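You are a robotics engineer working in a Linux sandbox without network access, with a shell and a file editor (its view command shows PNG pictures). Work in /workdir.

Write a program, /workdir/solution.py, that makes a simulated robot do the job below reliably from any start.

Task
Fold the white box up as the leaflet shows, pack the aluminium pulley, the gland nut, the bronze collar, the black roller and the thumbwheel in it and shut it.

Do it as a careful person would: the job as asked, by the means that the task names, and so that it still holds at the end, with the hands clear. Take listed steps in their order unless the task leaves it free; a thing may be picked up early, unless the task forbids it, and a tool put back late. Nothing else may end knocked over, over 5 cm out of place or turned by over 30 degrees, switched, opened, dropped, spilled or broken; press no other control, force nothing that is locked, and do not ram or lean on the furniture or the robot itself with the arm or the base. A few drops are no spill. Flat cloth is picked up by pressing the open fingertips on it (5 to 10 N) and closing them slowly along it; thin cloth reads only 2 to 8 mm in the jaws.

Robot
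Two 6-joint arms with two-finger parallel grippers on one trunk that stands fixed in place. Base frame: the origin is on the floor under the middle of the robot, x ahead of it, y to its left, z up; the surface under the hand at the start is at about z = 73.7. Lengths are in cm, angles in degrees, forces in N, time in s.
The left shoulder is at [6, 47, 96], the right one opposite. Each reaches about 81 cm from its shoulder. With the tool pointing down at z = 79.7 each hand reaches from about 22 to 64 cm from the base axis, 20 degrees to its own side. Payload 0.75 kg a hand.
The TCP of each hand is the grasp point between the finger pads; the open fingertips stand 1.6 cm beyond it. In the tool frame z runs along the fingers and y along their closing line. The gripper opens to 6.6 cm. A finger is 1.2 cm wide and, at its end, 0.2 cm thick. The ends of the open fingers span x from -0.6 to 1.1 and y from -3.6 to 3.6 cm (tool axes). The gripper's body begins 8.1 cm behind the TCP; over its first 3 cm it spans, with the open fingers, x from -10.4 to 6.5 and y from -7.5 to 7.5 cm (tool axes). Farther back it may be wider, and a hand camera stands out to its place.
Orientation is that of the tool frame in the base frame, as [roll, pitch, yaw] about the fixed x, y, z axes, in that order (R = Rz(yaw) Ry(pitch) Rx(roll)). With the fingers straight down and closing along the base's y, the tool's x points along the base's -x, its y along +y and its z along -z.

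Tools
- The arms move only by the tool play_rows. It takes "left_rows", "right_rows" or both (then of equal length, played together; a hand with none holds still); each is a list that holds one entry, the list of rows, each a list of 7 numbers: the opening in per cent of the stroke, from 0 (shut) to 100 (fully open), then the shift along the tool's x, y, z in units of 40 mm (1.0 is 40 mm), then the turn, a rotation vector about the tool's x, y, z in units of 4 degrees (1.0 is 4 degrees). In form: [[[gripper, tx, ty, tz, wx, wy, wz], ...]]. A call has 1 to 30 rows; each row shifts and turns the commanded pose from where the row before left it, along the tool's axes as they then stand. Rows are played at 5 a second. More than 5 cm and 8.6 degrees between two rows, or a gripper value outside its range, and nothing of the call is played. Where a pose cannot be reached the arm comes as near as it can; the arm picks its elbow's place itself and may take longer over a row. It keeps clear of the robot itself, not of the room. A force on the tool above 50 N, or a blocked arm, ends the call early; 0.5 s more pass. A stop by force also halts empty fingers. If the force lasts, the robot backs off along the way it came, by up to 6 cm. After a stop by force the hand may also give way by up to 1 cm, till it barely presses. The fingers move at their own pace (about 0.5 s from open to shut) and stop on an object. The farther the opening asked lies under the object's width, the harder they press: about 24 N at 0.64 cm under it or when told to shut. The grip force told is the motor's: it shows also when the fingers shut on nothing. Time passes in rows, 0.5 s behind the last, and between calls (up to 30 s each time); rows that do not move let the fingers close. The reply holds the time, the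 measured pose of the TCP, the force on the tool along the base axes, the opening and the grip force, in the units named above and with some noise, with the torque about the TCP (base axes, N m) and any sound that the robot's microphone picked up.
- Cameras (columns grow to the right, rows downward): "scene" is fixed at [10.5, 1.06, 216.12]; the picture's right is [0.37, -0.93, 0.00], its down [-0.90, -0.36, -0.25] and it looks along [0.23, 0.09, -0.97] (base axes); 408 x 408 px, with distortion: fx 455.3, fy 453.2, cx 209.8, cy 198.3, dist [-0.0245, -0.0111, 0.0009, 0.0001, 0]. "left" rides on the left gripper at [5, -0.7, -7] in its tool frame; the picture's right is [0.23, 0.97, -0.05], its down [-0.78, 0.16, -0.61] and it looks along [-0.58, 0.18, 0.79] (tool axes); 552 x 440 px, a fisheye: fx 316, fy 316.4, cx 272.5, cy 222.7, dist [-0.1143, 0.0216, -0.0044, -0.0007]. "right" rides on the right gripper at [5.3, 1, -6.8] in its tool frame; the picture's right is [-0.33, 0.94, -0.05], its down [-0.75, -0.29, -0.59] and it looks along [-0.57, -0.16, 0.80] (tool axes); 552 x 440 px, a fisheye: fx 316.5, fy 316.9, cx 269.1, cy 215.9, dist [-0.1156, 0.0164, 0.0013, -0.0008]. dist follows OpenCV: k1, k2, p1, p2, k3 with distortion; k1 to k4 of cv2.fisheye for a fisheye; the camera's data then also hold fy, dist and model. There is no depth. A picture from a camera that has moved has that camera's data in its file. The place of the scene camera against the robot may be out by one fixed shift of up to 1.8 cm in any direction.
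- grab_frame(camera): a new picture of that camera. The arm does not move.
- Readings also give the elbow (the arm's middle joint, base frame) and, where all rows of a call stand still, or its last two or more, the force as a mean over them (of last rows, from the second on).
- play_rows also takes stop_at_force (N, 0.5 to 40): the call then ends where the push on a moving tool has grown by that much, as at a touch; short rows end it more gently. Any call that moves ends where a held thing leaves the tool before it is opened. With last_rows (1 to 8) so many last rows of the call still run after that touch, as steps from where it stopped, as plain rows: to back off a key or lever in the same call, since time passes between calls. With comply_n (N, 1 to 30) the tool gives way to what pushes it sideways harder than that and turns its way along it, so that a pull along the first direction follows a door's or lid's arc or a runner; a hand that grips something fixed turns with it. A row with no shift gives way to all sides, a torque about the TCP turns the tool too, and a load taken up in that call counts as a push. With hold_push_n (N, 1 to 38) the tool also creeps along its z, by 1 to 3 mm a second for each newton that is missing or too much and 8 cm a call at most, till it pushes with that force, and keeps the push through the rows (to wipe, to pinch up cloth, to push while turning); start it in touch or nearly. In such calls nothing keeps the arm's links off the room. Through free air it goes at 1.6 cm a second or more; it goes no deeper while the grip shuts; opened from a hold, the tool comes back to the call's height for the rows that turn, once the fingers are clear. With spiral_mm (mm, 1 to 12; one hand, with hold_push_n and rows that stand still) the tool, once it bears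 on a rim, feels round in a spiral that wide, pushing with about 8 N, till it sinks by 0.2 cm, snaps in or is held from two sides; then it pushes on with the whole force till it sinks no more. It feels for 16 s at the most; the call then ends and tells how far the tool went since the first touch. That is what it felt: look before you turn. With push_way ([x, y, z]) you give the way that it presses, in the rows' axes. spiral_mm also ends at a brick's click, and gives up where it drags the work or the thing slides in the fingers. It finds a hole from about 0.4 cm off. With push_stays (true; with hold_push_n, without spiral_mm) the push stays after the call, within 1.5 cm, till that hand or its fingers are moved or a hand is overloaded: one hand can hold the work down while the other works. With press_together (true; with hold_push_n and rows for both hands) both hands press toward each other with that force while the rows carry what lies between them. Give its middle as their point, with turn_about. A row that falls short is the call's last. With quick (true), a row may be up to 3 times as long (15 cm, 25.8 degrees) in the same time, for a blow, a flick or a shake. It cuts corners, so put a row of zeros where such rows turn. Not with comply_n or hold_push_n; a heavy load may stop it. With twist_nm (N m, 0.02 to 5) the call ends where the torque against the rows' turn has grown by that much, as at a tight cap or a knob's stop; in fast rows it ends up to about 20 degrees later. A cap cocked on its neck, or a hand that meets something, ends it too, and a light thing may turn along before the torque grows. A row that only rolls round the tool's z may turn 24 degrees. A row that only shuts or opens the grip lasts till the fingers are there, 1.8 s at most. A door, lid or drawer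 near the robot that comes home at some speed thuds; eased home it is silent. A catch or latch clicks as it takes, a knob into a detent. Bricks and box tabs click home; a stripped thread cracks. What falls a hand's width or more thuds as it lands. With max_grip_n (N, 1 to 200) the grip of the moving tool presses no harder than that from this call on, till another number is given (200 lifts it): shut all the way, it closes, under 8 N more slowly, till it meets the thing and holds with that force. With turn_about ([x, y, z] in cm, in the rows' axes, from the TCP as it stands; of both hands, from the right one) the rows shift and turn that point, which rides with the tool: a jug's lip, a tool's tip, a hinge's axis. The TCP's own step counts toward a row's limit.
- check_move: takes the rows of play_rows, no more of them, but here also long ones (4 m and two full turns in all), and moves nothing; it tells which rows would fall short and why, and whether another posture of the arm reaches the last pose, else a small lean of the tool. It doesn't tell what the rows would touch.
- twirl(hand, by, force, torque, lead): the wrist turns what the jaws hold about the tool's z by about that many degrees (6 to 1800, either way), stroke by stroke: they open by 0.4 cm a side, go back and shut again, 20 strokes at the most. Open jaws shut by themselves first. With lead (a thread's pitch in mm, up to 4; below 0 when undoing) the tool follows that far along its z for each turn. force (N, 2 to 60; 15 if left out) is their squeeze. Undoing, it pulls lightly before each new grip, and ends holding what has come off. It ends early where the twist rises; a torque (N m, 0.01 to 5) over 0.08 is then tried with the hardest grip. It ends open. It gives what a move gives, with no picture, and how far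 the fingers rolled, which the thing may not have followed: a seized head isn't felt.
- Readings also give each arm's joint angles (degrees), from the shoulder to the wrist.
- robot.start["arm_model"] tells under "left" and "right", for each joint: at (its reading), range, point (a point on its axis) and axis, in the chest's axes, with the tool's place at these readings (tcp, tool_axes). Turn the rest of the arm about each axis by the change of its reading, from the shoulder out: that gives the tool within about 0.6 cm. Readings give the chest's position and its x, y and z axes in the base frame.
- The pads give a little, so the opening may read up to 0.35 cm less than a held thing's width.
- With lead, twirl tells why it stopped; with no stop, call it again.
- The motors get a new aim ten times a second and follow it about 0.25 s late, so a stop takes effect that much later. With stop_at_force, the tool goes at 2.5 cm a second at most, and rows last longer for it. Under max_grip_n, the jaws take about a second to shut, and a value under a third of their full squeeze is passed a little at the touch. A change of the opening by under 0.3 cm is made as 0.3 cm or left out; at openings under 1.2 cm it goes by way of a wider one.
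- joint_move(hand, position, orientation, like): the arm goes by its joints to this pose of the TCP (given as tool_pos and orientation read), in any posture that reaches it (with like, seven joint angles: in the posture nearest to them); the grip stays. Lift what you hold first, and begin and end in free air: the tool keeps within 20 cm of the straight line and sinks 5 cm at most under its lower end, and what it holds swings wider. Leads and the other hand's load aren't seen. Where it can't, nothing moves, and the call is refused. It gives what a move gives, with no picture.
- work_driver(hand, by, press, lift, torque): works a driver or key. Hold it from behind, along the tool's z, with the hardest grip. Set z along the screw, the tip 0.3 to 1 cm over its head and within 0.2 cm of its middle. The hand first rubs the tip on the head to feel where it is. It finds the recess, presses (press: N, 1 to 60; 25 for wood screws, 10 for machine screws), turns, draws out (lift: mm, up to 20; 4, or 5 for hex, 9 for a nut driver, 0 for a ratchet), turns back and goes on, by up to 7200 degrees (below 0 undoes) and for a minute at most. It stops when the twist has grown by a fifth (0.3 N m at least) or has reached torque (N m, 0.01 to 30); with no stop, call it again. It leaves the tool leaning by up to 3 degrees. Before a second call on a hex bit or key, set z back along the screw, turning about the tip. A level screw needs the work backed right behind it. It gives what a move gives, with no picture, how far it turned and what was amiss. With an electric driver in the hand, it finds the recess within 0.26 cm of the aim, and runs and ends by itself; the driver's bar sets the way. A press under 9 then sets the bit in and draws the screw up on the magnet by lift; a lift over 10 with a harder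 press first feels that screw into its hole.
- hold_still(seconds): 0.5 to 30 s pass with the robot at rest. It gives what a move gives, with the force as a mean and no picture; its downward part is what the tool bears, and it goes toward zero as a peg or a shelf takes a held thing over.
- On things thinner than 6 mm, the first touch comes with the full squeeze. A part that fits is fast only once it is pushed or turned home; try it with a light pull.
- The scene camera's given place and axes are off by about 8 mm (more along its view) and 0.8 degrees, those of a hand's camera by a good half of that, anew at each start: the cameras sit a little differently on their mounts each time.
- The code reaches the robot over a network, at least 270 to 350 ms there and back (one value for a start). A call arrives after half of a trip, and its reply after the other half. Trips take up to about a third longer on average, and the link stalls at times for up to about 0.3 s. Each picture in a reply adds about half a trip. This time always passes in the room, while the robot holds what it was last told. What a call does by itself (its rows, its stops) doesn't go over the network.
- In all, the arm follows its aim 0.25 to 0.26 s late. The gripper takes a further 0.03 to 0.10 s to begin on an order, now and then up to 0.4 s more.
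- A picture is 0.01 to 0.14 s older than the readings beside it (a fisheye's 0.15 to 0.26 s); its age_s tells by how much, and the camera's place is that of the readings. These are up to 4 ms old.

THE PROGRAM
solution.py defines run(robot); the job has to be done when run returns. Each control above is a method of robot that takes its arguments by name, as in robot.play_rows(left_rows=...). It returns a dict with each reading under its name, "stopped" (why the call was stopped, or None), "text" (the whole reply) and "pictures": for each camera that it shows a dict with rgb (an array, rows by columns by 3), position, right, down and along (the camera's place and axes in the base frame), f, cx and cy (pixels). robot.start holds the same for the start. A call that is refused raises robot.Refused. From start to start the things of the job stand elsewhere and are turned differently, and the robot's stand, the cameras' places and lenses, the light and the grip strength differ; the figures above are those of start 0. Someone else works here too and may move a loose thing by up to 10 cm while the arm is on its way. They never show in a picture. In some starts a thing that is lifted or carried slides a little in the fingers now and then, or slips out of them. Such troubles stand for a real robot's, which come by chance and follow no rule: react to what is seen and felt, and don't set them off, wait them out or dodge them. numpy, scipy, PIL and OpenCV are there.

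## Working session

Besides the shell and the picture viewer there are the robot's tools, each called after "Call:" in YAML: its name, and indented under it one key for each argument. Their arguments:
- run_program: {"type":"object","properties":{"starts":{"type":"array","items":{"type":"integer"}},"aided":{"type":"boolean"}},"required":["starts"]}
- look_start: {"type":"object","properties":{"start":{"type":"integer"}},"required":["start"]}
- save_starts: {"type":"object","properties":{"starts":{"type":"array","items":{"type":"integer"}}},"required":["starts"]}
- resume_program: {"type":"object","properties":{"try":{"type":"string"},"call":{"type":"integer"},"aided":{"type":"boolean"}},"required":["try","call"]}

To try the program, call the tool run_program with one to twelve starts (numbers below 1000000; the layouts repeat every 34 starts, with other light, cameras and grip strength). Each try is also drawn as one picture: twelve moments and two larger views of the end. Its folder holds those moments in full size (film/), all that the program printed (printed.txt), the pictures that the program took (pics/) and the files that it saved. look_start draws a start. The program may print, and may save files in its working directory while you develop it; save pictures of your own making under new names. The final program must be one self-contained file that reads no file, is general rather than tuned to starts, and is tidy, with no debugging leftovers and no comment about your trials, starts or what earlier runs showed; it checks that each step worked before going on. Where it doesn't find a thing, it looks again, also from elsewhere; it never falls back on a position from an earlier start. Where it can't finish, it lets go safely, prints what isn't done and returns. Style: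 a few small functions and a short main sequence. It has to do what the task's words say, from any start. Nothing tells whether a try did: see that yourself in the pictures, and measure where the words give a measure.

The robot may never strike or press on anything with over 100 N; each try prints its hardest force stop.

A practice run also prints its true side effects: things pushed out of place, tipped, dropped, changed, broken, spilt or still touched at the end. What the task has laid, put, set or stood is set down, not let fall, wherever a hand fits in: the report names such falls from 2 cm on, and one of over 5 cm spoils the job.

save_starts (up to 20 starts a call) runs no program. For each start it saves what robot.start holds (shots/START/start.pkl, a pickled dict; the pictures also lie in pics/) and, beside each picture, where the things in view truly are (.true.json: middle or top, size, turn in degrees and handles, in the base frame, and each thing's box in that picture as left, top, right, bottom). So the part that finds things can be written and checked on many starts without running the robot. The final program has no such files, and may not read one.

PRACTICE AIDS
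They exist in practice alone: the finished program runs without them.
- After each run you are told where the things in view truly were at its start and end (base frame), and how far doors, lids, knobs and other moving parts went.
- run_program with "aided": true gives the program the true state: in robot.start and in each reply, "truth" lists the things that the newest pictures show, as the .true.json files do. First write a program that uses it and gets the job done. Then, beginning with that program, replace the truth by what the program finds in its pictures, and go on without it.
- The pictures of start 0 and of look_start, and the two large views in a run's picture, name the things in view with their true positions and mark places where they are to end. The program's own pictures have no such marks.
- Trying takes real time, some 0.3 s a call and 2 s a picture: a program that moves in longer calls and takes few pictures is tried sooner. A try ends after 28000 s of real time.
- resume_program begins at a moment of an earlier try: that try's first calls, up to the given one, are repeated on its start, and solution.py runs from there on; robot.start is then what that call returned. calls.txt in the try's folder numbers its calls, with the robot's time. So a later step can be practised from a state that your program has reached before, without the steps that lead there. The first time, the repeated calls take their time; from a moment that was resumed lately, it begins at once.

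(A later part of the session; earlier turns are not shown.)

```bash
cd /workdir && cat src/1arm.py src/2box.py
```

```text
import copy
import functools
from collections import namedtuple

import cv2
import numpy as np
from scipy.optimize import least_squares
from scipy.spatial.distance import cdist
from scipy.spatial.transform import Rotation as Rot

X, Y, Z = np.eye(3)
SIDE = {'left': 1.0, 'right': -1.0}
OTHER = {'left': 'right', 'right': 'left'}
SHOULDER = {hand: np.array([6, 47 * s, 96]) for hand, s in SIDE.items()}
UPPER_ARM, FOREARM, WRIST_TO_TCP = np.array([5.955, 0.0, 30.0]), 30.0, 19.97
TIP = np.array([0.27, 0.0, 1.58])
TOOL_AXES = np.array([[0, 0, 1.0], [0, 1, 0], [-1, 0, 0]])
JOINT_RANGE = np.radians([[-170, 170], [-100, 67], [20, 174], [-170, 170], [8, 122], [-171, 171]])
STIFFNESS = np.array([80.0, 350, 280, 65, 120, 20])
FRICTION = np.radians([0.25, 0.2, 0.45, 0.08, 0.15, 0.3])
LOAD_FRICTION = np.radians([0, 0.072, 0, 0, 0, 0])


def unit(v):
    return np.asarray(v, float) / np.linalg.norm(v)


def sind(a):
    return np.sin(np.radians(a))


def cosd(a):
    return np.cos(np.radians(a))


def turn(axis, angle):
    """Rotation matrix about a unit axis by an angle in radians."""
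    k = np.array([[0, -axis[2], axis[1]], [axis[2], 0, -axis[0]], [-axis[1], axis[0], 0]])
    return np.eye(3) + np.sin(angle) * k + (1 - np.cos(angle)) * k @ k


def rotvec(R):
    return Rot.from_matrix(R).as_rotvec()


def rotmat(v):
    return Rot.from_rotvec(v).as_matrix()


def frame(z, x):
    """Tool orientation with the fingers along z and the camera's side toward x."""
    z = unit(z)
    x = unit(x - z * np.dot(x, z))
    return np.column_stack([x, np.cross(z, x), z])


def chain(hand, q):
    """Joint axes, points on them, fingertip position and tool orientation."""
    s = -SIDE[hand]
    waist = turn(Z, s * q[0])
    shoulder = SHOULDER[hand]
    elbow = shoulder + waist @ turn(Y, q[1]) @ UPPER_ARM
    fore = waist @ turn(Y, q[1] + q[2] - np.pi / 2) @ turn(X, s * q[3])
    wrist = elbow + fore[:, 0] * FOREARM
    R = fore @ turn(Y, q[4]) @ turn(X, s * q[5]) @ TOOL_AXES
    axes = np.array([s * Z, waist[:, 1], waist[:, 1], s * fore[:, 0], fore[:, 1], s * R[:, 2]])
    return axes, np.array([shoulder, shoulder, elbow, wrist, wrist, wrist]), wrist + R @ (WRIST_TO_TCP * Z + TIP), R


def wrist_from_shoulder(hand, tip, R):
    return tip - R @ (WRIST_TO_TCP * Z + TIP) - SHOULDER[hand]


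def solve_joints(hand, tip, R):
    """Joint angles that put the fingertips at a pose, or point the stretched arm at it."""
    s, w = -SIDE[hand], wrist_from_shoulder(hand, tip, R)
    upper, bend = np.linalg.norm(UPPER_ARM), np.arctan2(UPPER_ARM[0], UPPER_ARM[2])
    d = min(np.linalg.norm(w), upper + FOREARM - 0.01)
    lift = np.arccos((upper ** 2 + d ** 2 - FOREARM ** 2) / (2 * upper * d))
    elbow = np.pi - np.arccos((upper ** 2 + FOREARM ** 2 - d ** 2) / (2 * upper * FOREARM))
    arm = [s * np.arctan2(w[1], w[0]), np.arccos(unit(w)[2]) - lift - bend, elbow + bend]
    M = (turn(Z, s * arm[0]) @ turn(Y, arm[1] + arm[2] - np.pi / 2)).T @ R @ TOOL_AXES.T
    return np.array(arm + [s * np.arctan2(M[1, 0], -M[2, 0]), np.arccos(np.clip(M[0, 0], -1, 1)),
                           s * np.arctan2(M[0, 1], M[0, 2])])


def gravity_torque(hand, q):
    axes, points, tip, R = chain(hand, q)
    shoulder, elbow, wrist = points[1:4]
    torque = np.zeros(6)
    for joints, mass, place in ((2, 0.79, 0.31 * shoulder + 0.69 * elbow), (3, 0.73, 0.38 * elbow + 0.62 * wrist),
                                (6, 0.72, tip + R @ [-1.9, 0, -12.0])):
        torque[:joints] += np.sum(axes * np.cross(place - points, -0.0981 * mass * Z), axis=1)[:joints]
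    return torque


class Arm:
    """One arm: its readings, its commanded pose and its calibration."""

    def __init__(self, hand, reading):
        self.hand = hand
        self.adjust(np.zeros(11))
        self.lean, self.push, self.grip = np.zeros(6), np.zeros(3), 100.0
        self.read(reading)
        self.command = chain(hand, self.q)[2:]
        self.aim = self.q.copy()
        self.goal = self.pose()

    def adjust(self, errors):
        """Set the joints' offsets and the base's tilt and shift, each in units of its usual size."""
        self.offset = errors[:6] * np.radians([0.6, 0.5, 0.5, 2.5, 2, 2.5])
        self.tilt = rotmat(np.radians([*errors[6:8], 0]) * 0.25)
        self.shift = errors[8:] * 0.3 + SHOULDER[self.hand] - self.tilt @ SHOULDER[self.hand]

    def read(self, reading):
        h = self.hand
        q = np.radians(np.delete(reading[h + '_joint angles'], 2))
        seen = Rot.from_euler('xyz', reading[h + '_orientation'], degrees=True).as_matrix()
        axes, points, tip, R = chain(h, q)
        A = np.vstack([np.cross(axes, tip - points).T * 0.06, axes.T, np.eye(6)])
        b = np.r_[(reading[h + '_tool_pos'] + seen @ TIP - tip) * 0.06, rotvec(seen @ R.T), np.zeros(6)]
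        self.q = q + np.linalg.lstsq(A, b, rcond=None)[0]
        self.width, self.force = reading[h + '_width'], np.array(reading[h + '_ft_force'])

    def pose(self, q=None):
        tip, R = chain(self.hand, (self.q if q is None else q) + self.offset)[2:]
        return self.tilt @ tip + self.shift, self.tilt @ R

    def ideal(self, tip, R, **_):
        return self.hand, (tip - self.shift) @ self.tilt, self.tilt.T @ R

    def joints_for(self, tip, R):
        q = solve_joints(*self.ideal(tip, R)) - self.offset
        if np.any(q < JOINT_RANGE[:, 0]) or np.any(q > JOINT_RANGE[:, 1]):
            raise Stuck(f'the {self.hand} hand cannot reach {np.round(tip, 1)}')
        return q

    def slack(self, path):
        """How much reach and joint travel is left along a path, in cm (four degrees count as one)."""
        q = np.unwrap([solve_joints(*self.ideal(**to)) - self.offset for to in path], axis=0)
        q -= 2 * np.pi * np.round(q.mean(axis=0) / (2 * np.pi))
        reach = max(np.linalg.norm(wrist_from_shoulder(*self.ideal(**to))) for to in path)
        travel = np.minimum(q.min(axis=0) - JOINT_RANGE[:, 0], JOINT_RANGE[:, 1] - q.max(axis=0))
        return np.r_[59.3 - reach, np.degrees(travel) / 4]

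    def give(self, way):
        """How far the tips yield along a direction, in cm for each newton."""
        axes, points, tip, _ = chain(self.hand, self.q)
        return np.sum((np.cross(axes, tip - points) @ way) ** 2 / STIFFNESS) / 100

    def rows_to(self, tip, R, grip, push):
        """Rows that bring the true fingertips to a pose, allowing for sag, friction and a wanted push."""
        q = self.joints_for(tip, R)
        self.lean = np.clip(self.lean + (q - self.aim) / np.radians(0.06), -1, 1)
        self.aim, self.goal, self.grip, self.push = q, (tip, R), grip, push
        axes, points = chain(self.hand, q)[:2]
        weight = gravity_torque(self.hand, q)
        q = q + (np.cross(axes, tip - points) @ push / 100 - weight) / STIFFNESS
        q = q + self.lean * (FRICTION + LOAD_FRICTION * np.abs(weight))
        (p0, R0), (p1, R1) = self.command, chain(self.hand, q)[2:]
        self.command = p1, R1
        shift, spin = p1 - R1 @ TIP - p0 + R0 @ TIP, rotvec(R0.T @ R1)
        n = int(max(np.linalg.norm(shift) / 4.8, np.linalg.norm(spin) / np.radians(8.4))) + 1
        return [[float(v) for v in (grip, *(shift @ R0 @ rotmat(spin * i / n) / n / 4), *(np.degrees(spin) / n / 4))]
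                for i in range(n)]


class Stuck(Exception):
    """A step cannot be carried out."""


class Hands:
    def __init__(self, robot):
        self.robot = robot
        self.arm = {h: Arm(h, robot.start) for h in SIDE}
        self.reply = robot.start

    def take(self, reply):
        self.reply = reply
        for arm in self.arm.values():
            arm.read(reply)
        dev_reply(self, reply)  # dev

    def go(self, hand, to):
        """Swing by the joints through free air to a waypoint."""
        arm = self.arm[hand]
        aim = arm.joints_for(to['tip'], to['R'])
        q = aim - gravity_torque(hand, aim) / STIFFNESS
        tip, R = chain(hand, q)[2:]
        for _ in range(4):
            try:
                reply = self.robot.joint_move(hand=hand, position=(tip - R @ TIP).tolist(),
                                              orientation=Rot.from_matrix(R).as_euler('xyz', degrees=True).tolist(),
                                              like=np.insert(np.degrees(q), 2, 0).tolist())
                break
            except self.robot.Refused:
                continue
        else:
            raise Stuck(f'the {hand} arm finds no way to {np.round(tip, 1)}')
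        arm.lean = np.sign(aim - arm.aim)
        arm.command, arm.aim, arm.goal, arm.push = (tip, R), aim, (to['tip'], to['R']), 0 * Z
        self.take(reply)

    def park(self, hand):
        rest = np.array([28, 44 * SIDE[hand], 104.0])
        if np.any(self.arm[hand].goal[0] != rest):
            self.go(hand, dict(tip=rest, R=frame(-Z, -X)))

    def play(self, paths, step=2.5, wait=0, **options):
        """Run each hand through its waypoints (dicts of tip, R, grip, push), both hands in step."""
        rows = {h: [] for h in paths}
        for points in zip(*paths.values()):
            legs, n = {}, 1
            for h, to in zip(paths, points):
                arm = self.arm[h]
                p, R = arm.goal
                shift, spin = to.get('tip', p) - p, rotvec(R.T @ to.get('R', R))
                legs[h] = p, shift, R, spin, to.get('grip', arm.grip), arm.push, to.get('push', arm.push) - arm.push
                n = max(n, np.linalg.norm(shift) / step, np.linalg.norm(spin) / np.radians(7), np.linalg.norm(legs[h][-1]) / 4)
            for t in np.linspace(0, 1, int(np.ceil(n)) + 1)[1:]:
                for h, (p, shift, R, spin, grip, push, more) in legs.items():
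                    rows[h] += self.arm[h].rows_to(p + t * shift, R @ rotmat(t * spin), grip, push + t * more)
                for h in rows:
                    rows[h] += [[rows[h][-1][0]] + [0.0] * 6] * (max(map(len, rows.values())) - len(rows[h]))
        for h in rows:
            rows[h] += [[rows[h][-1][0]] + [0.0] * 6] * wait
        for i in range(0, max(map(len, rows.values())), 30):
            self.take(self.robot.play_rows(**{h + '_rows': [rows[h][i:i + 30]] for h in rows}, **options))
            if self.reply['stopped']:
                raise Stuck(self.reply['stopped'])

    def move(self, hand, step=2.5, wait=0, **to):
        self.play({hand: [to]}, step, wait)

    def error(self, hand):
        return self.arm[hand].pose()[0] - self.arm[hand].goal[0]

    def follow(self, hand, path, step=1.5):
        """Play a path. A waypoint may name a pause in seconds; shut fingers have to hold something then."""
        ends = sorted({i + 1 for i, to in enumerate(path) if 'pause' in to} | {len(path)})
        for start, end in zip([0] + ends, ends):
            last = path[end - 1]
            self.play({hand: path[start:end]}, step, wait=round(5 * last.get('pause', 0)))
            if 'pause' in last and last['grip'] == 0 and self.arm[hand].width < 0.1:
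                raise Stuck(f'the {hand} hand holds nothing')

    def run_path(self, hand, path, step=2.5):
        self.go(hand, path[0])
        self.follow(hand, path, step)

    def open(self, hand):
        """Open the fingers and let the arm come to rest."""
        self.arm[hand].grip = 100
        self.take(self.robot.play_rows(**{hand + '_rows': [[[100] + [0] * 6] * 3]}))

    def let_go(self, *which):
        tips = {hand: self.arm[hand].pose()[0] for hand in which}
        self.play({hand: [dict(push=0 * Z, tip=tip), dict(tip=tip + 10 * Z)] for hand, tip in tips.items()})

    def retreat(self):
        """Open both hands where they are, draw them back and park them."""
        for hand, arm in sorted(self.arm.items(), key=lambda item: -item[1].push[2]):
            tip, R = arm.pose()
            if tip[2] < 100:
                self.open(hand)
                self.go(hand, dict(tip=tip - 5 * R[:, 2] + 4 * Z + 2 * unit(SHOULDER[hand] - tip), R=R))
            self.park(hand)


def mirrored(half):
    return half + [(-x, y) for x, y in half[::-1]]


def rim(corners, step=3):
    """Points round a polygon, at most a step apart."""
    return np.concatenate([np.linspace(a, b, int(np.linalg.norm(b - a) / step) + 1, endpoint=False)
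                           for a, b in zip(np.array(corners), np.roll(corners, -1, axis=0))])


# The blank in cm from the middle of its floor, x away from the robot and y toward the lid.
# Each panel: its parent, a point on its crease, the way from the crease outward, its outline.
PANELS = {
    'floor': (None, None, None, mirrored([(10.15, -8.15), (10.15, 8.15)])),
    'front wall': ('floor', (0, -8.15), -Y, mirrored([(10.3, -13.25), (10.3, -8.15)])),
    'wall top': ('front wall', (0, -13.25), -Y, mirrored([(10.0, -13.93), (10.0, -13.25)])),
    'inner wall': ('wall top', (0, -13.93), -Y, mirrored(
        [(4.0, -18.85), (4.1, -19.1), (7.3, -19.1), (7.4, -18.85), (9.7, -18.85), (9.95, -13.93)])),
    'back wall': ('floor', (0, 8.15), Y, mirrored([(10.15, 8.15), (10.15, 13.26)])),
    'lid': ('back wall', (0, 13.26), Y, mirrored([(9.8, 13.26), (9.8, 28.58)])),
    'flap': ('lid', (0, 28.58), Y, mirrored([(9.2, 28.58), (8.2, 32.8)])),
}
for name, s in (('near', -1), ('far', 1)):
    PANELS[name + ' side'] = ('floor', (10.15 * s, 0), s * X, [
        (s * x, y) for x, y in [(10.15, -7.83), (15.27, -7.83), (15.27, 7.83), (10.15, 7.83)]])
    PANELS[name + ' front ear'] = (name + ' side', (12.7 * s, -7.83), -Y, [
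        (s * x, y) for x, y in [(10.4, -13.7), (14.1, -13.7), (15.1, -11.9), (15.1, -7.83), (10.4, -7.83)]])
    PANELS[name + ' back ear'] = (name + ' side', (12.7 * s, 7.83), Y, [
        (s * x, y) for x, y in [(10.4, 7.83), (15.1, 7.83), (15.1, 11.8), (14.1, 13.55), (10.4, 13.55)]])
    PANELS[name + ' wing'] = ('lid', (9.7 * s, 22.3), s * X, [
        (s * x, y) for x, y in [(9.7, 13.7), (11.5, 14.6), (13, 16.25), (14.1, 18.55), (14.1, 26.3), (9.7, 27.8)]])
OUTLINE = mirrored([
    (4.0, -18.85), (4.1, -19.1), (7.3, -19.1), (7.4, -18.85), (9.7, -18.85), (9.95, -13.7), (14.1, -13.7), (15.1, -11.9),
    (15.1, -7.83), (15.27, -7.83), (15.27, 7.83), (15.1, 7.83), (15.1, 11.8), (14.1, 13.55), (9.7, 13.55), (11.5, 14.6),
    (13, 16.25), (14.1, 18.55), (14.1, 26.3), (9.7, 27.8), (9.7, 28.58), (9.2, 28.58), (8.2, 32.8)])
HALF_CARD = 0.15
RIMS = {name: rim([(x, y, 0) for x, y in panel[3]]) for name, panel in PANELS.items()}


class Box:
    """Where the blank lies and how far each of its creases is folded, in degrees."""

    def __init__(self, middle, yaw):
        self.middle, self.yaw = np.array(middle, float), yaw
        self.way = 1.0 if np.cos(yaw) > 0 else -1.0
        self.lid_hand, self.front_hand = list(SIDE)[::int(self.way)]
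        self.fold = {name: 0.0 for name in PANELS}

    def axes(self):
        return turn(Z, self.yaw) * [self.way, 1, 1]

    def at(self, point):
        return self.middle + np.asarray(point) @ self.axes().T

    def folded(self, name, flat, **fold):
        """Points of a panel, given as they lie in the flat blank, in the floor's axes."""
        parent, crease, out, _ = PANELS[name]
        if parent is None:
            return np.asarray(flat, float)
        crease, angle = np.array([*crease, 0]), np.radians(fold.get(name, self.fold[name]))
        return self.folded(parent, crease + (flat - crease) @ turn((out[1], -out[0], 0), angle).T, **fold)

    def faces(self):
        """For each panel: points round its rim, and its normal."""
        for name, rim in RIMS.items():
            points = self.at(self.folded(name, np.r_[rim, [rim[0] + Z]]))
            yield points[:-1], points[-1] - points[0]

    def points(self):
        return np.concatenate([points for points, _ in self.faces()])

    def place(self):
        return np.array([*self.middle[:2], self.yaw])

    def moved(self, place, fold=()):
        """The same box at another place (x, y, yaw), with some folds changed."""
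        box = copy.copy(self)
        box.middle, box.yaw, box.fold = np.array([*place[:2], self.middle[2]]), place[2], self.fold | dict(fold)
        return box
```

```bash
cd /workdir && cat src/3see.py
```

```text
CELL = 0.5
GRID = np.dstack(np.meshgrid(np.arange(0, 100, CELL), np.arange(-80, 80, CELL)))


def level(z, grid=GRID):
    return np.dstack([grid, np.full(grid.shape[:2], z)])


def blur(image, sigma):
    return cv2.GaussianBlur(image.astype(np.float32), (0, 0), sigma)


def disc(radius):
    return cv2.getStructuringElement(cv2.MORPH_ELLIPSE, (2 * radius + 1,) * 2)


def sample(image, pixels):
    return cv2.remap(image, pixels.astype(np.float32), None, cv2.INTER_LINEAR)


def fill(shape, polygons):
    mask = np.zeros(shape[:2], np.uint8)
    for polygon in polygons:
        cv2.fillPoly(mask, [np.round(polygon * 16).astype(np.int32)], 1, shift=4)
    return mask


def strokes(lines, step):
    """Short pieces, as pairs of points, spread along some lines."""
    return np.array([[a + (b - a) * t, a + (b - a) * (t + 0.01)] for a, b in np.array(lines, float)
                     for n in [int(np.linalg.norm(b - a) / step)] for t in (np.arange(n) + 0.5) / max(n, 1)])


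def split(values):
    """The medians of the two groups that some values fall into."""
    low, high = np.percentile(values, [5, 80])
    for _ in range(5):
        middle = (low + high) / 2
        low, high = np.median(values[values <= middle]), np.median(values[values >= middle])
    return low, high


class View:
    """A fisheye picture and where it was taken from."""

    def __init__(self, picture):
        self.rgb, self.place = blur(picture['rgb'], 0.7), np.array(picture['position'])
        self.axes = Rot.from_matrix(np.column_stack([picture[k] for k in ('right', 'down', 'along')])).as_matrix()
        self.focal, self.centre = (picture['f'], picture['fy']), (picture['cx'], picture['cy'])
        self.lens = [*picture['dist'][::-1], 1]
        self.light, self.grey = self.rgb[..., :2].max(axis=2) + 3, self.rgb[..., 2] + 3
        self.tint = np.log(self.light / self.grey)

    def pixels(self, points):
        p = (points - self.place) @ self.axes
        r = np.hypot(p[..., 0], p[..., 1]) + 1e-9
        t = np.minimum(np.arctan2(r, p[..., 2]), 1.4)
        return p[..., :2] * (t * np.polyval(self.lens, t * t) / r)[..., None] * self.focal + self.centre

    def silhouette(self, faces):
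        """The pixels that the white faces of the box cover."""
        faces = [points + HALF_CARD * normal * np.sign(normal @ (self.place - points[0])) for points, normal in faces]
        pixels = self.pixels(np.concatenate(faces))
        return fill(self.card.shape, np.split(pixels, np.cumsum([len(face) for face in faces])[:-1]))

    def edges(self, pieces, reach):
        """Which pieces of an outline have an edge near them, those edges' pixels, and their normals."""
        a, b = self.pixels(pieces).transpose(1, 0, 2)
        normal = (b - a)[:, ::-1] * [-1, 1] / (np.linalg.norm(b - a, axis=1)[:, None] + 1e-9)
        steps = np.arange(-reach - 2, reach + 2.1, 0.5)
        across = a[:, None] + normal[:, None] * steps[:, None]
        grey, card = sample(self.grey, across), sample(self.card, across)
        drop = np.maximum(grey[:, 3:-5] - grey[:, 5:-3], 0)
        score = drop * (card[:, :-8] > 0.3) * (card[:, 8:] < -0.3)
        weight = drop ** 2 * (np.abs(np.arange(drop.shape[1]) - score.argmax(axis=1)[:, None]) <= 3) + 1e-9
        found = score.max(axis=1) > 4
        return found, (a + normal * (weight @ steps[4:-4] / weight.sum(axis=1))[:, None])[found], normal[found]


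def align(views, arrange, values, reaches):
    """Fit the values with which arrange(values) lays an outline on the edges in the views."""
    for reach in reaches:
        pieces = arrange(values)
        edges = [view.edges(pieces, reach) for view in views]

        def misfit(x):
            points = arrange(x)[:, 0]
            return np.concatenate([np.sum((view.pixels(points[found]) - edge) * normal, axis=1)
                                   for view, (found, edge, normal) in zip(views, edges)])
        miss, unity = misfit(values), np.eye(len(values))
        slope, step = np.array([misfit(values + 0.001 * e) - miss for e in unity]) / 0.001, 0 * values
        for _ in range(8):
            weighted = slope / ((reach / 5) ** 2 + (miss + step @ slope) ** 2) / 2
            step = -np.linalg.solve(weighted @ slope.T + unity, weighted @ miss + values)
        values = values + step
    miss = misfit(values)
    DEV['miss'] = miss, edges  # dev
    return values, np.mean(np.abs(np.append(miss, 9)) < 1.5)


class Camera:
    """A hand's camera: how it sits behind the fingers, and what card and wood look like to it."""

    def __init__(self, arm, picture):
        self.arm, self.mount = arm, View(picture)
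        tip, R = arm.pose()
        self.given = self.mount.place, self.mount.axes = (self.mount.place - tip) @ R, R.T @ self.mount.axes
        self.aim = unit(self.mount.axes @ [0, -sind(40), cosd(40)] - 1.5 * unit(self.mount.place))

    def learn(self, views):
        """The open fingers are what stays dark in all the views."""
        brightest = np.max([view.light for view in views], axis=0)
        dark, bright = split(brightest[::4, ::4])
        fingers = np.sign(0.6 * dark + 0.4 * bright - brightest)
        self.clear = cv2.erode((fingers < 0).astype(np.float32), disc(3))
        self.bright = bright
        self.card, self.wood = split(np.concatenate([v.tint[v.light > 0.5 * bright][::7] for v in views]))
        self.wood_rgb = np.median(np.concatenate([v.rgb[(v.light > 0.5 * bright) & (np.abs(v.tint - self.wood) < 0.05)][::7] for v in views]), axis=0)
        corner, edge = np.array([0.49, self.arm.width / 2, 0]), -0.98 * X
        lines = np.array([[corner + [0.54, 1.36, -2.7], corner + 0.19 * Y], [corner, corner + edge],
                          [corner + edge, corner + edge + [-1.62, 0.45, -4.5]]])
        pieces = strokes(np.r_[lines, lines[:, ::-1] * [1, -1, 1]], 0.15)
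        self.mount.grey, self.mount.card = -brightest, fingers

        def arrange(x):
            self.mount.place, self.mount.axes = self.given[0] + 0.4 * x[:3], rotmat(0.006 * x[3:]) @ self.given[1]
            return pieces
        return align([self.mount], arrange, np.zeros(6), (25, 20, 12, 8, 4, 3))[1]

    def locate(self, view):
        """Put a view where the calibrated arm held the camera."""
        tip, R = self.arm.pose(view.q)
        view.place, view.axes = tip + R @ self.mount.place, R @ self.mount.axes

    def read(self, view):
        """Mark each pixel from 1 (card) through 0 (unknown) to -1 (something else)."""
        R = view.axes @ self.given[1].T
        view.camera, view.q = self, solve_joints(self.arm.hand, view.place - R @ self.given[0], R)
        white = np.clip(((self.card + self.wood) / 2 - view.tint) * 4 / (self.wood - self.card), -1, 1)
        lit = np.clip((view.light / self.bright - np.where(white > 0, 0.35, 0.15)) * 10, 0, 1)
        view.card = (white * lit * self.clear).astype(np.float32)
        self.locate(view)
        return view


def match(maps, shape, border, yaws, leeway):
    """The place (x, y, yaw) at which a shape lies on card and its border off card in some maps of the table."""
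    best = []
    for yaw in yaws:
        inner, outer = (fill((161, 161), [np.array(p) @ turn(Z, yaw)[:2, :2].T / CELL + 80]) for p in (shape, border))
        template = 2.0 * inner - cv2.dilate(inner, disc(6)) * outer
        score = sum(cv2.dilate(s, disc(leeway)) + 0.2 * s for s in (cv2.filter2D(m, -1, template, borderType=0) for m in maps))
        best.append((score.max(), *GRID.reshape(-1, 2)[score.argmax()], yaw))
    return max(best)[1:]


def find_blank(views, height):
    maps = [np.minimum(sample(view.card, view.pixels(level(height))), GRID[..., 0] < 66) for view in views]
    x, y, yaw = match(maps, OUTLINE, mirrored([(40, -40), (40, 40)]), np.radians(np.arange(-90, 270, 6)), 6)
    return Box([x, y, height], yaw)


def calibrate(arms, views, box, errors, reaches):
    """Fit both arms' errors and the blank's place to the blank's outline in the views."""
    outline = np.array([(x, y, HALF_CARD) for x, y in OUTLINE])
    pieces, middle, yaw = strokes(list(zip(outline, np.roll(outline, -1, axis=0))), 0.4), box.middle, box.yaw

    def arrange(x):
        box.middle, box.yaw = middle + 5 * x[:3], yaw + 0.2 * x[3]
        for arm, own in zip(arms, x[4:].reshape(2, -1)):
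            arm.adjust(own)
        for view in views:
            view.camera.locate(view)
        return box.middle + pieces @ turn(Z, box.yaw).T
    values, share = align(views, arrange, np.r_[np.zeros(4), errors], reaches)
    return values[4:], share


class Leaflet:
    """The leaflet's stand, which the hands and the box keep clear of."""

    def __init__(self, views, box):
        ground = level(box.middle[2])
        card = sum(sample(view.card * (1 - view.silhouette(box.faces())), view.pixels(ground)) for view in views)
        x, y, yaw = match([np.clip(card, -1, 1)], mirrored([(2, -21), (2, 21)]), [(-5, -24), (2, -24), (2, 24), (-5, 24)],
                          np.radians(np.arange(-70, 71, 2)), 0)
        self.axes = turn(Z, yaw)
        self.foot = [x, y, box.middle[2]] - 2 * self.axes[:, 0]

    def gap(self, points):
        x, y, z = ((points - self.foot) @ self.axes).T
        beyond = np.array([0.45 * z - 0.89 * x, np.abs(y) - 21, z - 27])
        return np.linalg.norm(np.maximum(beyond, 0), axis=0) + np.minimum(beyond.max(axis=0), 0)

    def mask(self, view):
        corners = [(x, y, z) for x, z in ((-0.7, 0), (13, 28), (21, 0)) for y in np.linspace(-22, 22, 5)]
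        hull = cv2.convexHull(view.pixels(self.foot + corners @ self.axes.T).astype(np.float32))
        return fill(view.card.shape, [hull[:, 0]])


def mosaic(views, points, show):
    """The mean of show(colours) over the views, on a level grid of points; colours are logarithms against the wood."""
    total, weights = 0, 0.05
    for view in views:
        pixels, away = view.pixels(points), np.linalg.norm(points - view.place, axis=2)
        weight = sample(view.camera.clear, pixels) * (40 * (view.place[2] - points[0, 0, 2]) / away ** 2) ** 3
        total = total + weight[..., None] * show(np.log((sample(view.rgb, pixels) + 10) / (view.camera.wood_rgb + 10)))
        weights = weights + weight[..., None]
    return total / weights


class Area:
    """The convex piece of ground that some points span."""

    def __init__(self, points):
        self.hull = cv2.convexHull(points[:, :2].astype(np.float32))

    def inside(self, points):
        return np.array([cv2.pointPolygonTest(self.hull, (p[0], p[1]), True) for p in points])


def find_table(views, box):
    r, g, b = mosaic(views, level(box.middle[2]), lambda colours: colours + 1).transpose(2, 0, 1) - 1
    wood = (np.abs(r - g) < 0.12) & (np.abs(g - b) < 0.2) & (g > -0.6) & (GRID[..., 0] < 85)
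    return Area(GRID[cv2.morphologyEx(wood.astype(np.uint8), cv2.MORPH_OPEN, disc(8)) > 0])


# For each part: the radii of its top face's rim and of its hole, its colour against the wood, and its seat in the box.
PARTS = {
    'gland nut': (1.75, 0.82, (0, 0, -0.3), (-4.4, 4.1)),
    'bronze collar': (1.35, 0.9, (0, -0.25, -0.35), (4.4, 4.1)),
    'black roller': (2.07, 0.37, (-0.8, -0.6, -0.3), (4.4, -3.7)),
    'thumbwheel': (1.77, 0.35, (0, -1, -0.9), (-4.4, -3.7)),
    'aluminium pulley': (2.52, 0.5, (0, 0.2, 0.45), (0, 0.2)),
}
PART_HEIGHT = 1.8


def with_edges(colours):
    """Colours followed by their edges, which are vectors at twice the edge's direction."""
    dy, dx = np.gradient(colours, axis=(0, 1))
    edges = np.sum((dx + 1j * dy) ** 2, axis=2)
    edges /= cv2.dilate(np.abs(edges), disc(1)) + 0.005
    return np.dstack([colours, edges.real, edges.imag])


def find_parts(views, middle, span, least):
    """Where the parts' rims, holes and colours show within a span round a point of the ground."""
    x, y = np.meshgrid(*[np.arange(-s - 3, s + 3, 0.15) for s in span])
    points = middle + level(PART_HEIGHT, np.dstack([x, y]))
    picture, offsets = mosaic(views, points, with_edges), np.add.outer(*np.outer([1j, 1], np.arange(-20, 21) * 0.15)) + 1e-9

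    def ring(radius):
        weight = np.exp(-((np.abs(offsets) - radius) / 0.12) ** 2)
        return weight / weight.sum()

    def roundness(radius):
        kernel = ring(radius) * offsets / offsets.conj()
        return np.maximum(cv2.filter2D(picture[..., 3], -1, kernel.real) + cv2.filter2D(picture[..., 4], -1, kernel.imag), 0)

    def score(outer, hole, colour, _):
        off = cv2.filter2D(picture[..., :3], -1, ring((outer + hole) / 2)) - colour
        return np.cbrt(roundness(outer) ** 2 * roundness(hole)) / (1 + 2 * off.var(axis=2) + 0.3 * off.mean(axis=2) ** 2)
    scores, found = np.array([score(*part) for part in PARTS.values()]), {}
    DEV['scores'] = scores.copy(), points, roundness  # dev
    while scores.max() > least:
        k, i, j = np.unravel_index(scores.argmax(), scores.shape)
        found[list(PARTS)[k]] = points[i, j] - PART_HEIGHT * Z
        scores[k] = scores[:, np.hypot(x - x[i, j], y - y[i, j]) < 3] = 0
    return found


def track(views, leaflet, box, loose=(), doubtful=()):
    """The box moved, and its loose panels turned, till its silhouettes cover the most card and the least else."""
    cards = [view.card * (1 - leaflet.mask(view)) for view in views]
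    names = list(dict.fromkeys([*doubtful, *loose]))
    place, angles = box.place(), np.array([box.fold[name] for name in names])

    def posed(x):
        return box.moved(place + x[:3] * [1, 1, 0.06], zip(names, angles + 8 * x[3:]))

    @functools.cache
    def score(*x):
        faces = list(posed(np.array(x)).faces())
        return sum(card[view.silhouette(faces) > 0].sum() for view, card in zip(views, cards)) - 10 * np.abs(x).sum()

    def best(x, way, steps):
        return max((x + step * way for step in [0, *steps]), key=lambda x: score(*x))
    ways = list(np.eye(3 + len(names)))
    ways += [ways[3 + names.index(PANELS[name][0])] - 1.25 * way for name, way in zip(names, ways[3:]) if PANELS[name][0] in names]
    x = 0 * ways[0]
    for step in [2] * 3 + [1, 1, 0.5, 0.5, 0.25, 0.25, 0.25, 0.125, 0.125, 0.0625, 0.0625]:
        for i, way in enumerate(ways):
            if step == 2 and 3 <= i < 3 + len(doubtful):
                x = best(x, way, (np.arange(-48, 113, 16) - angles[i - 3]) / 8 - x[i])
            x = best(x, way, [-step, step] if step < 2 else [-4, -2, 2, 4])
    return posed(x), score(*x)
```

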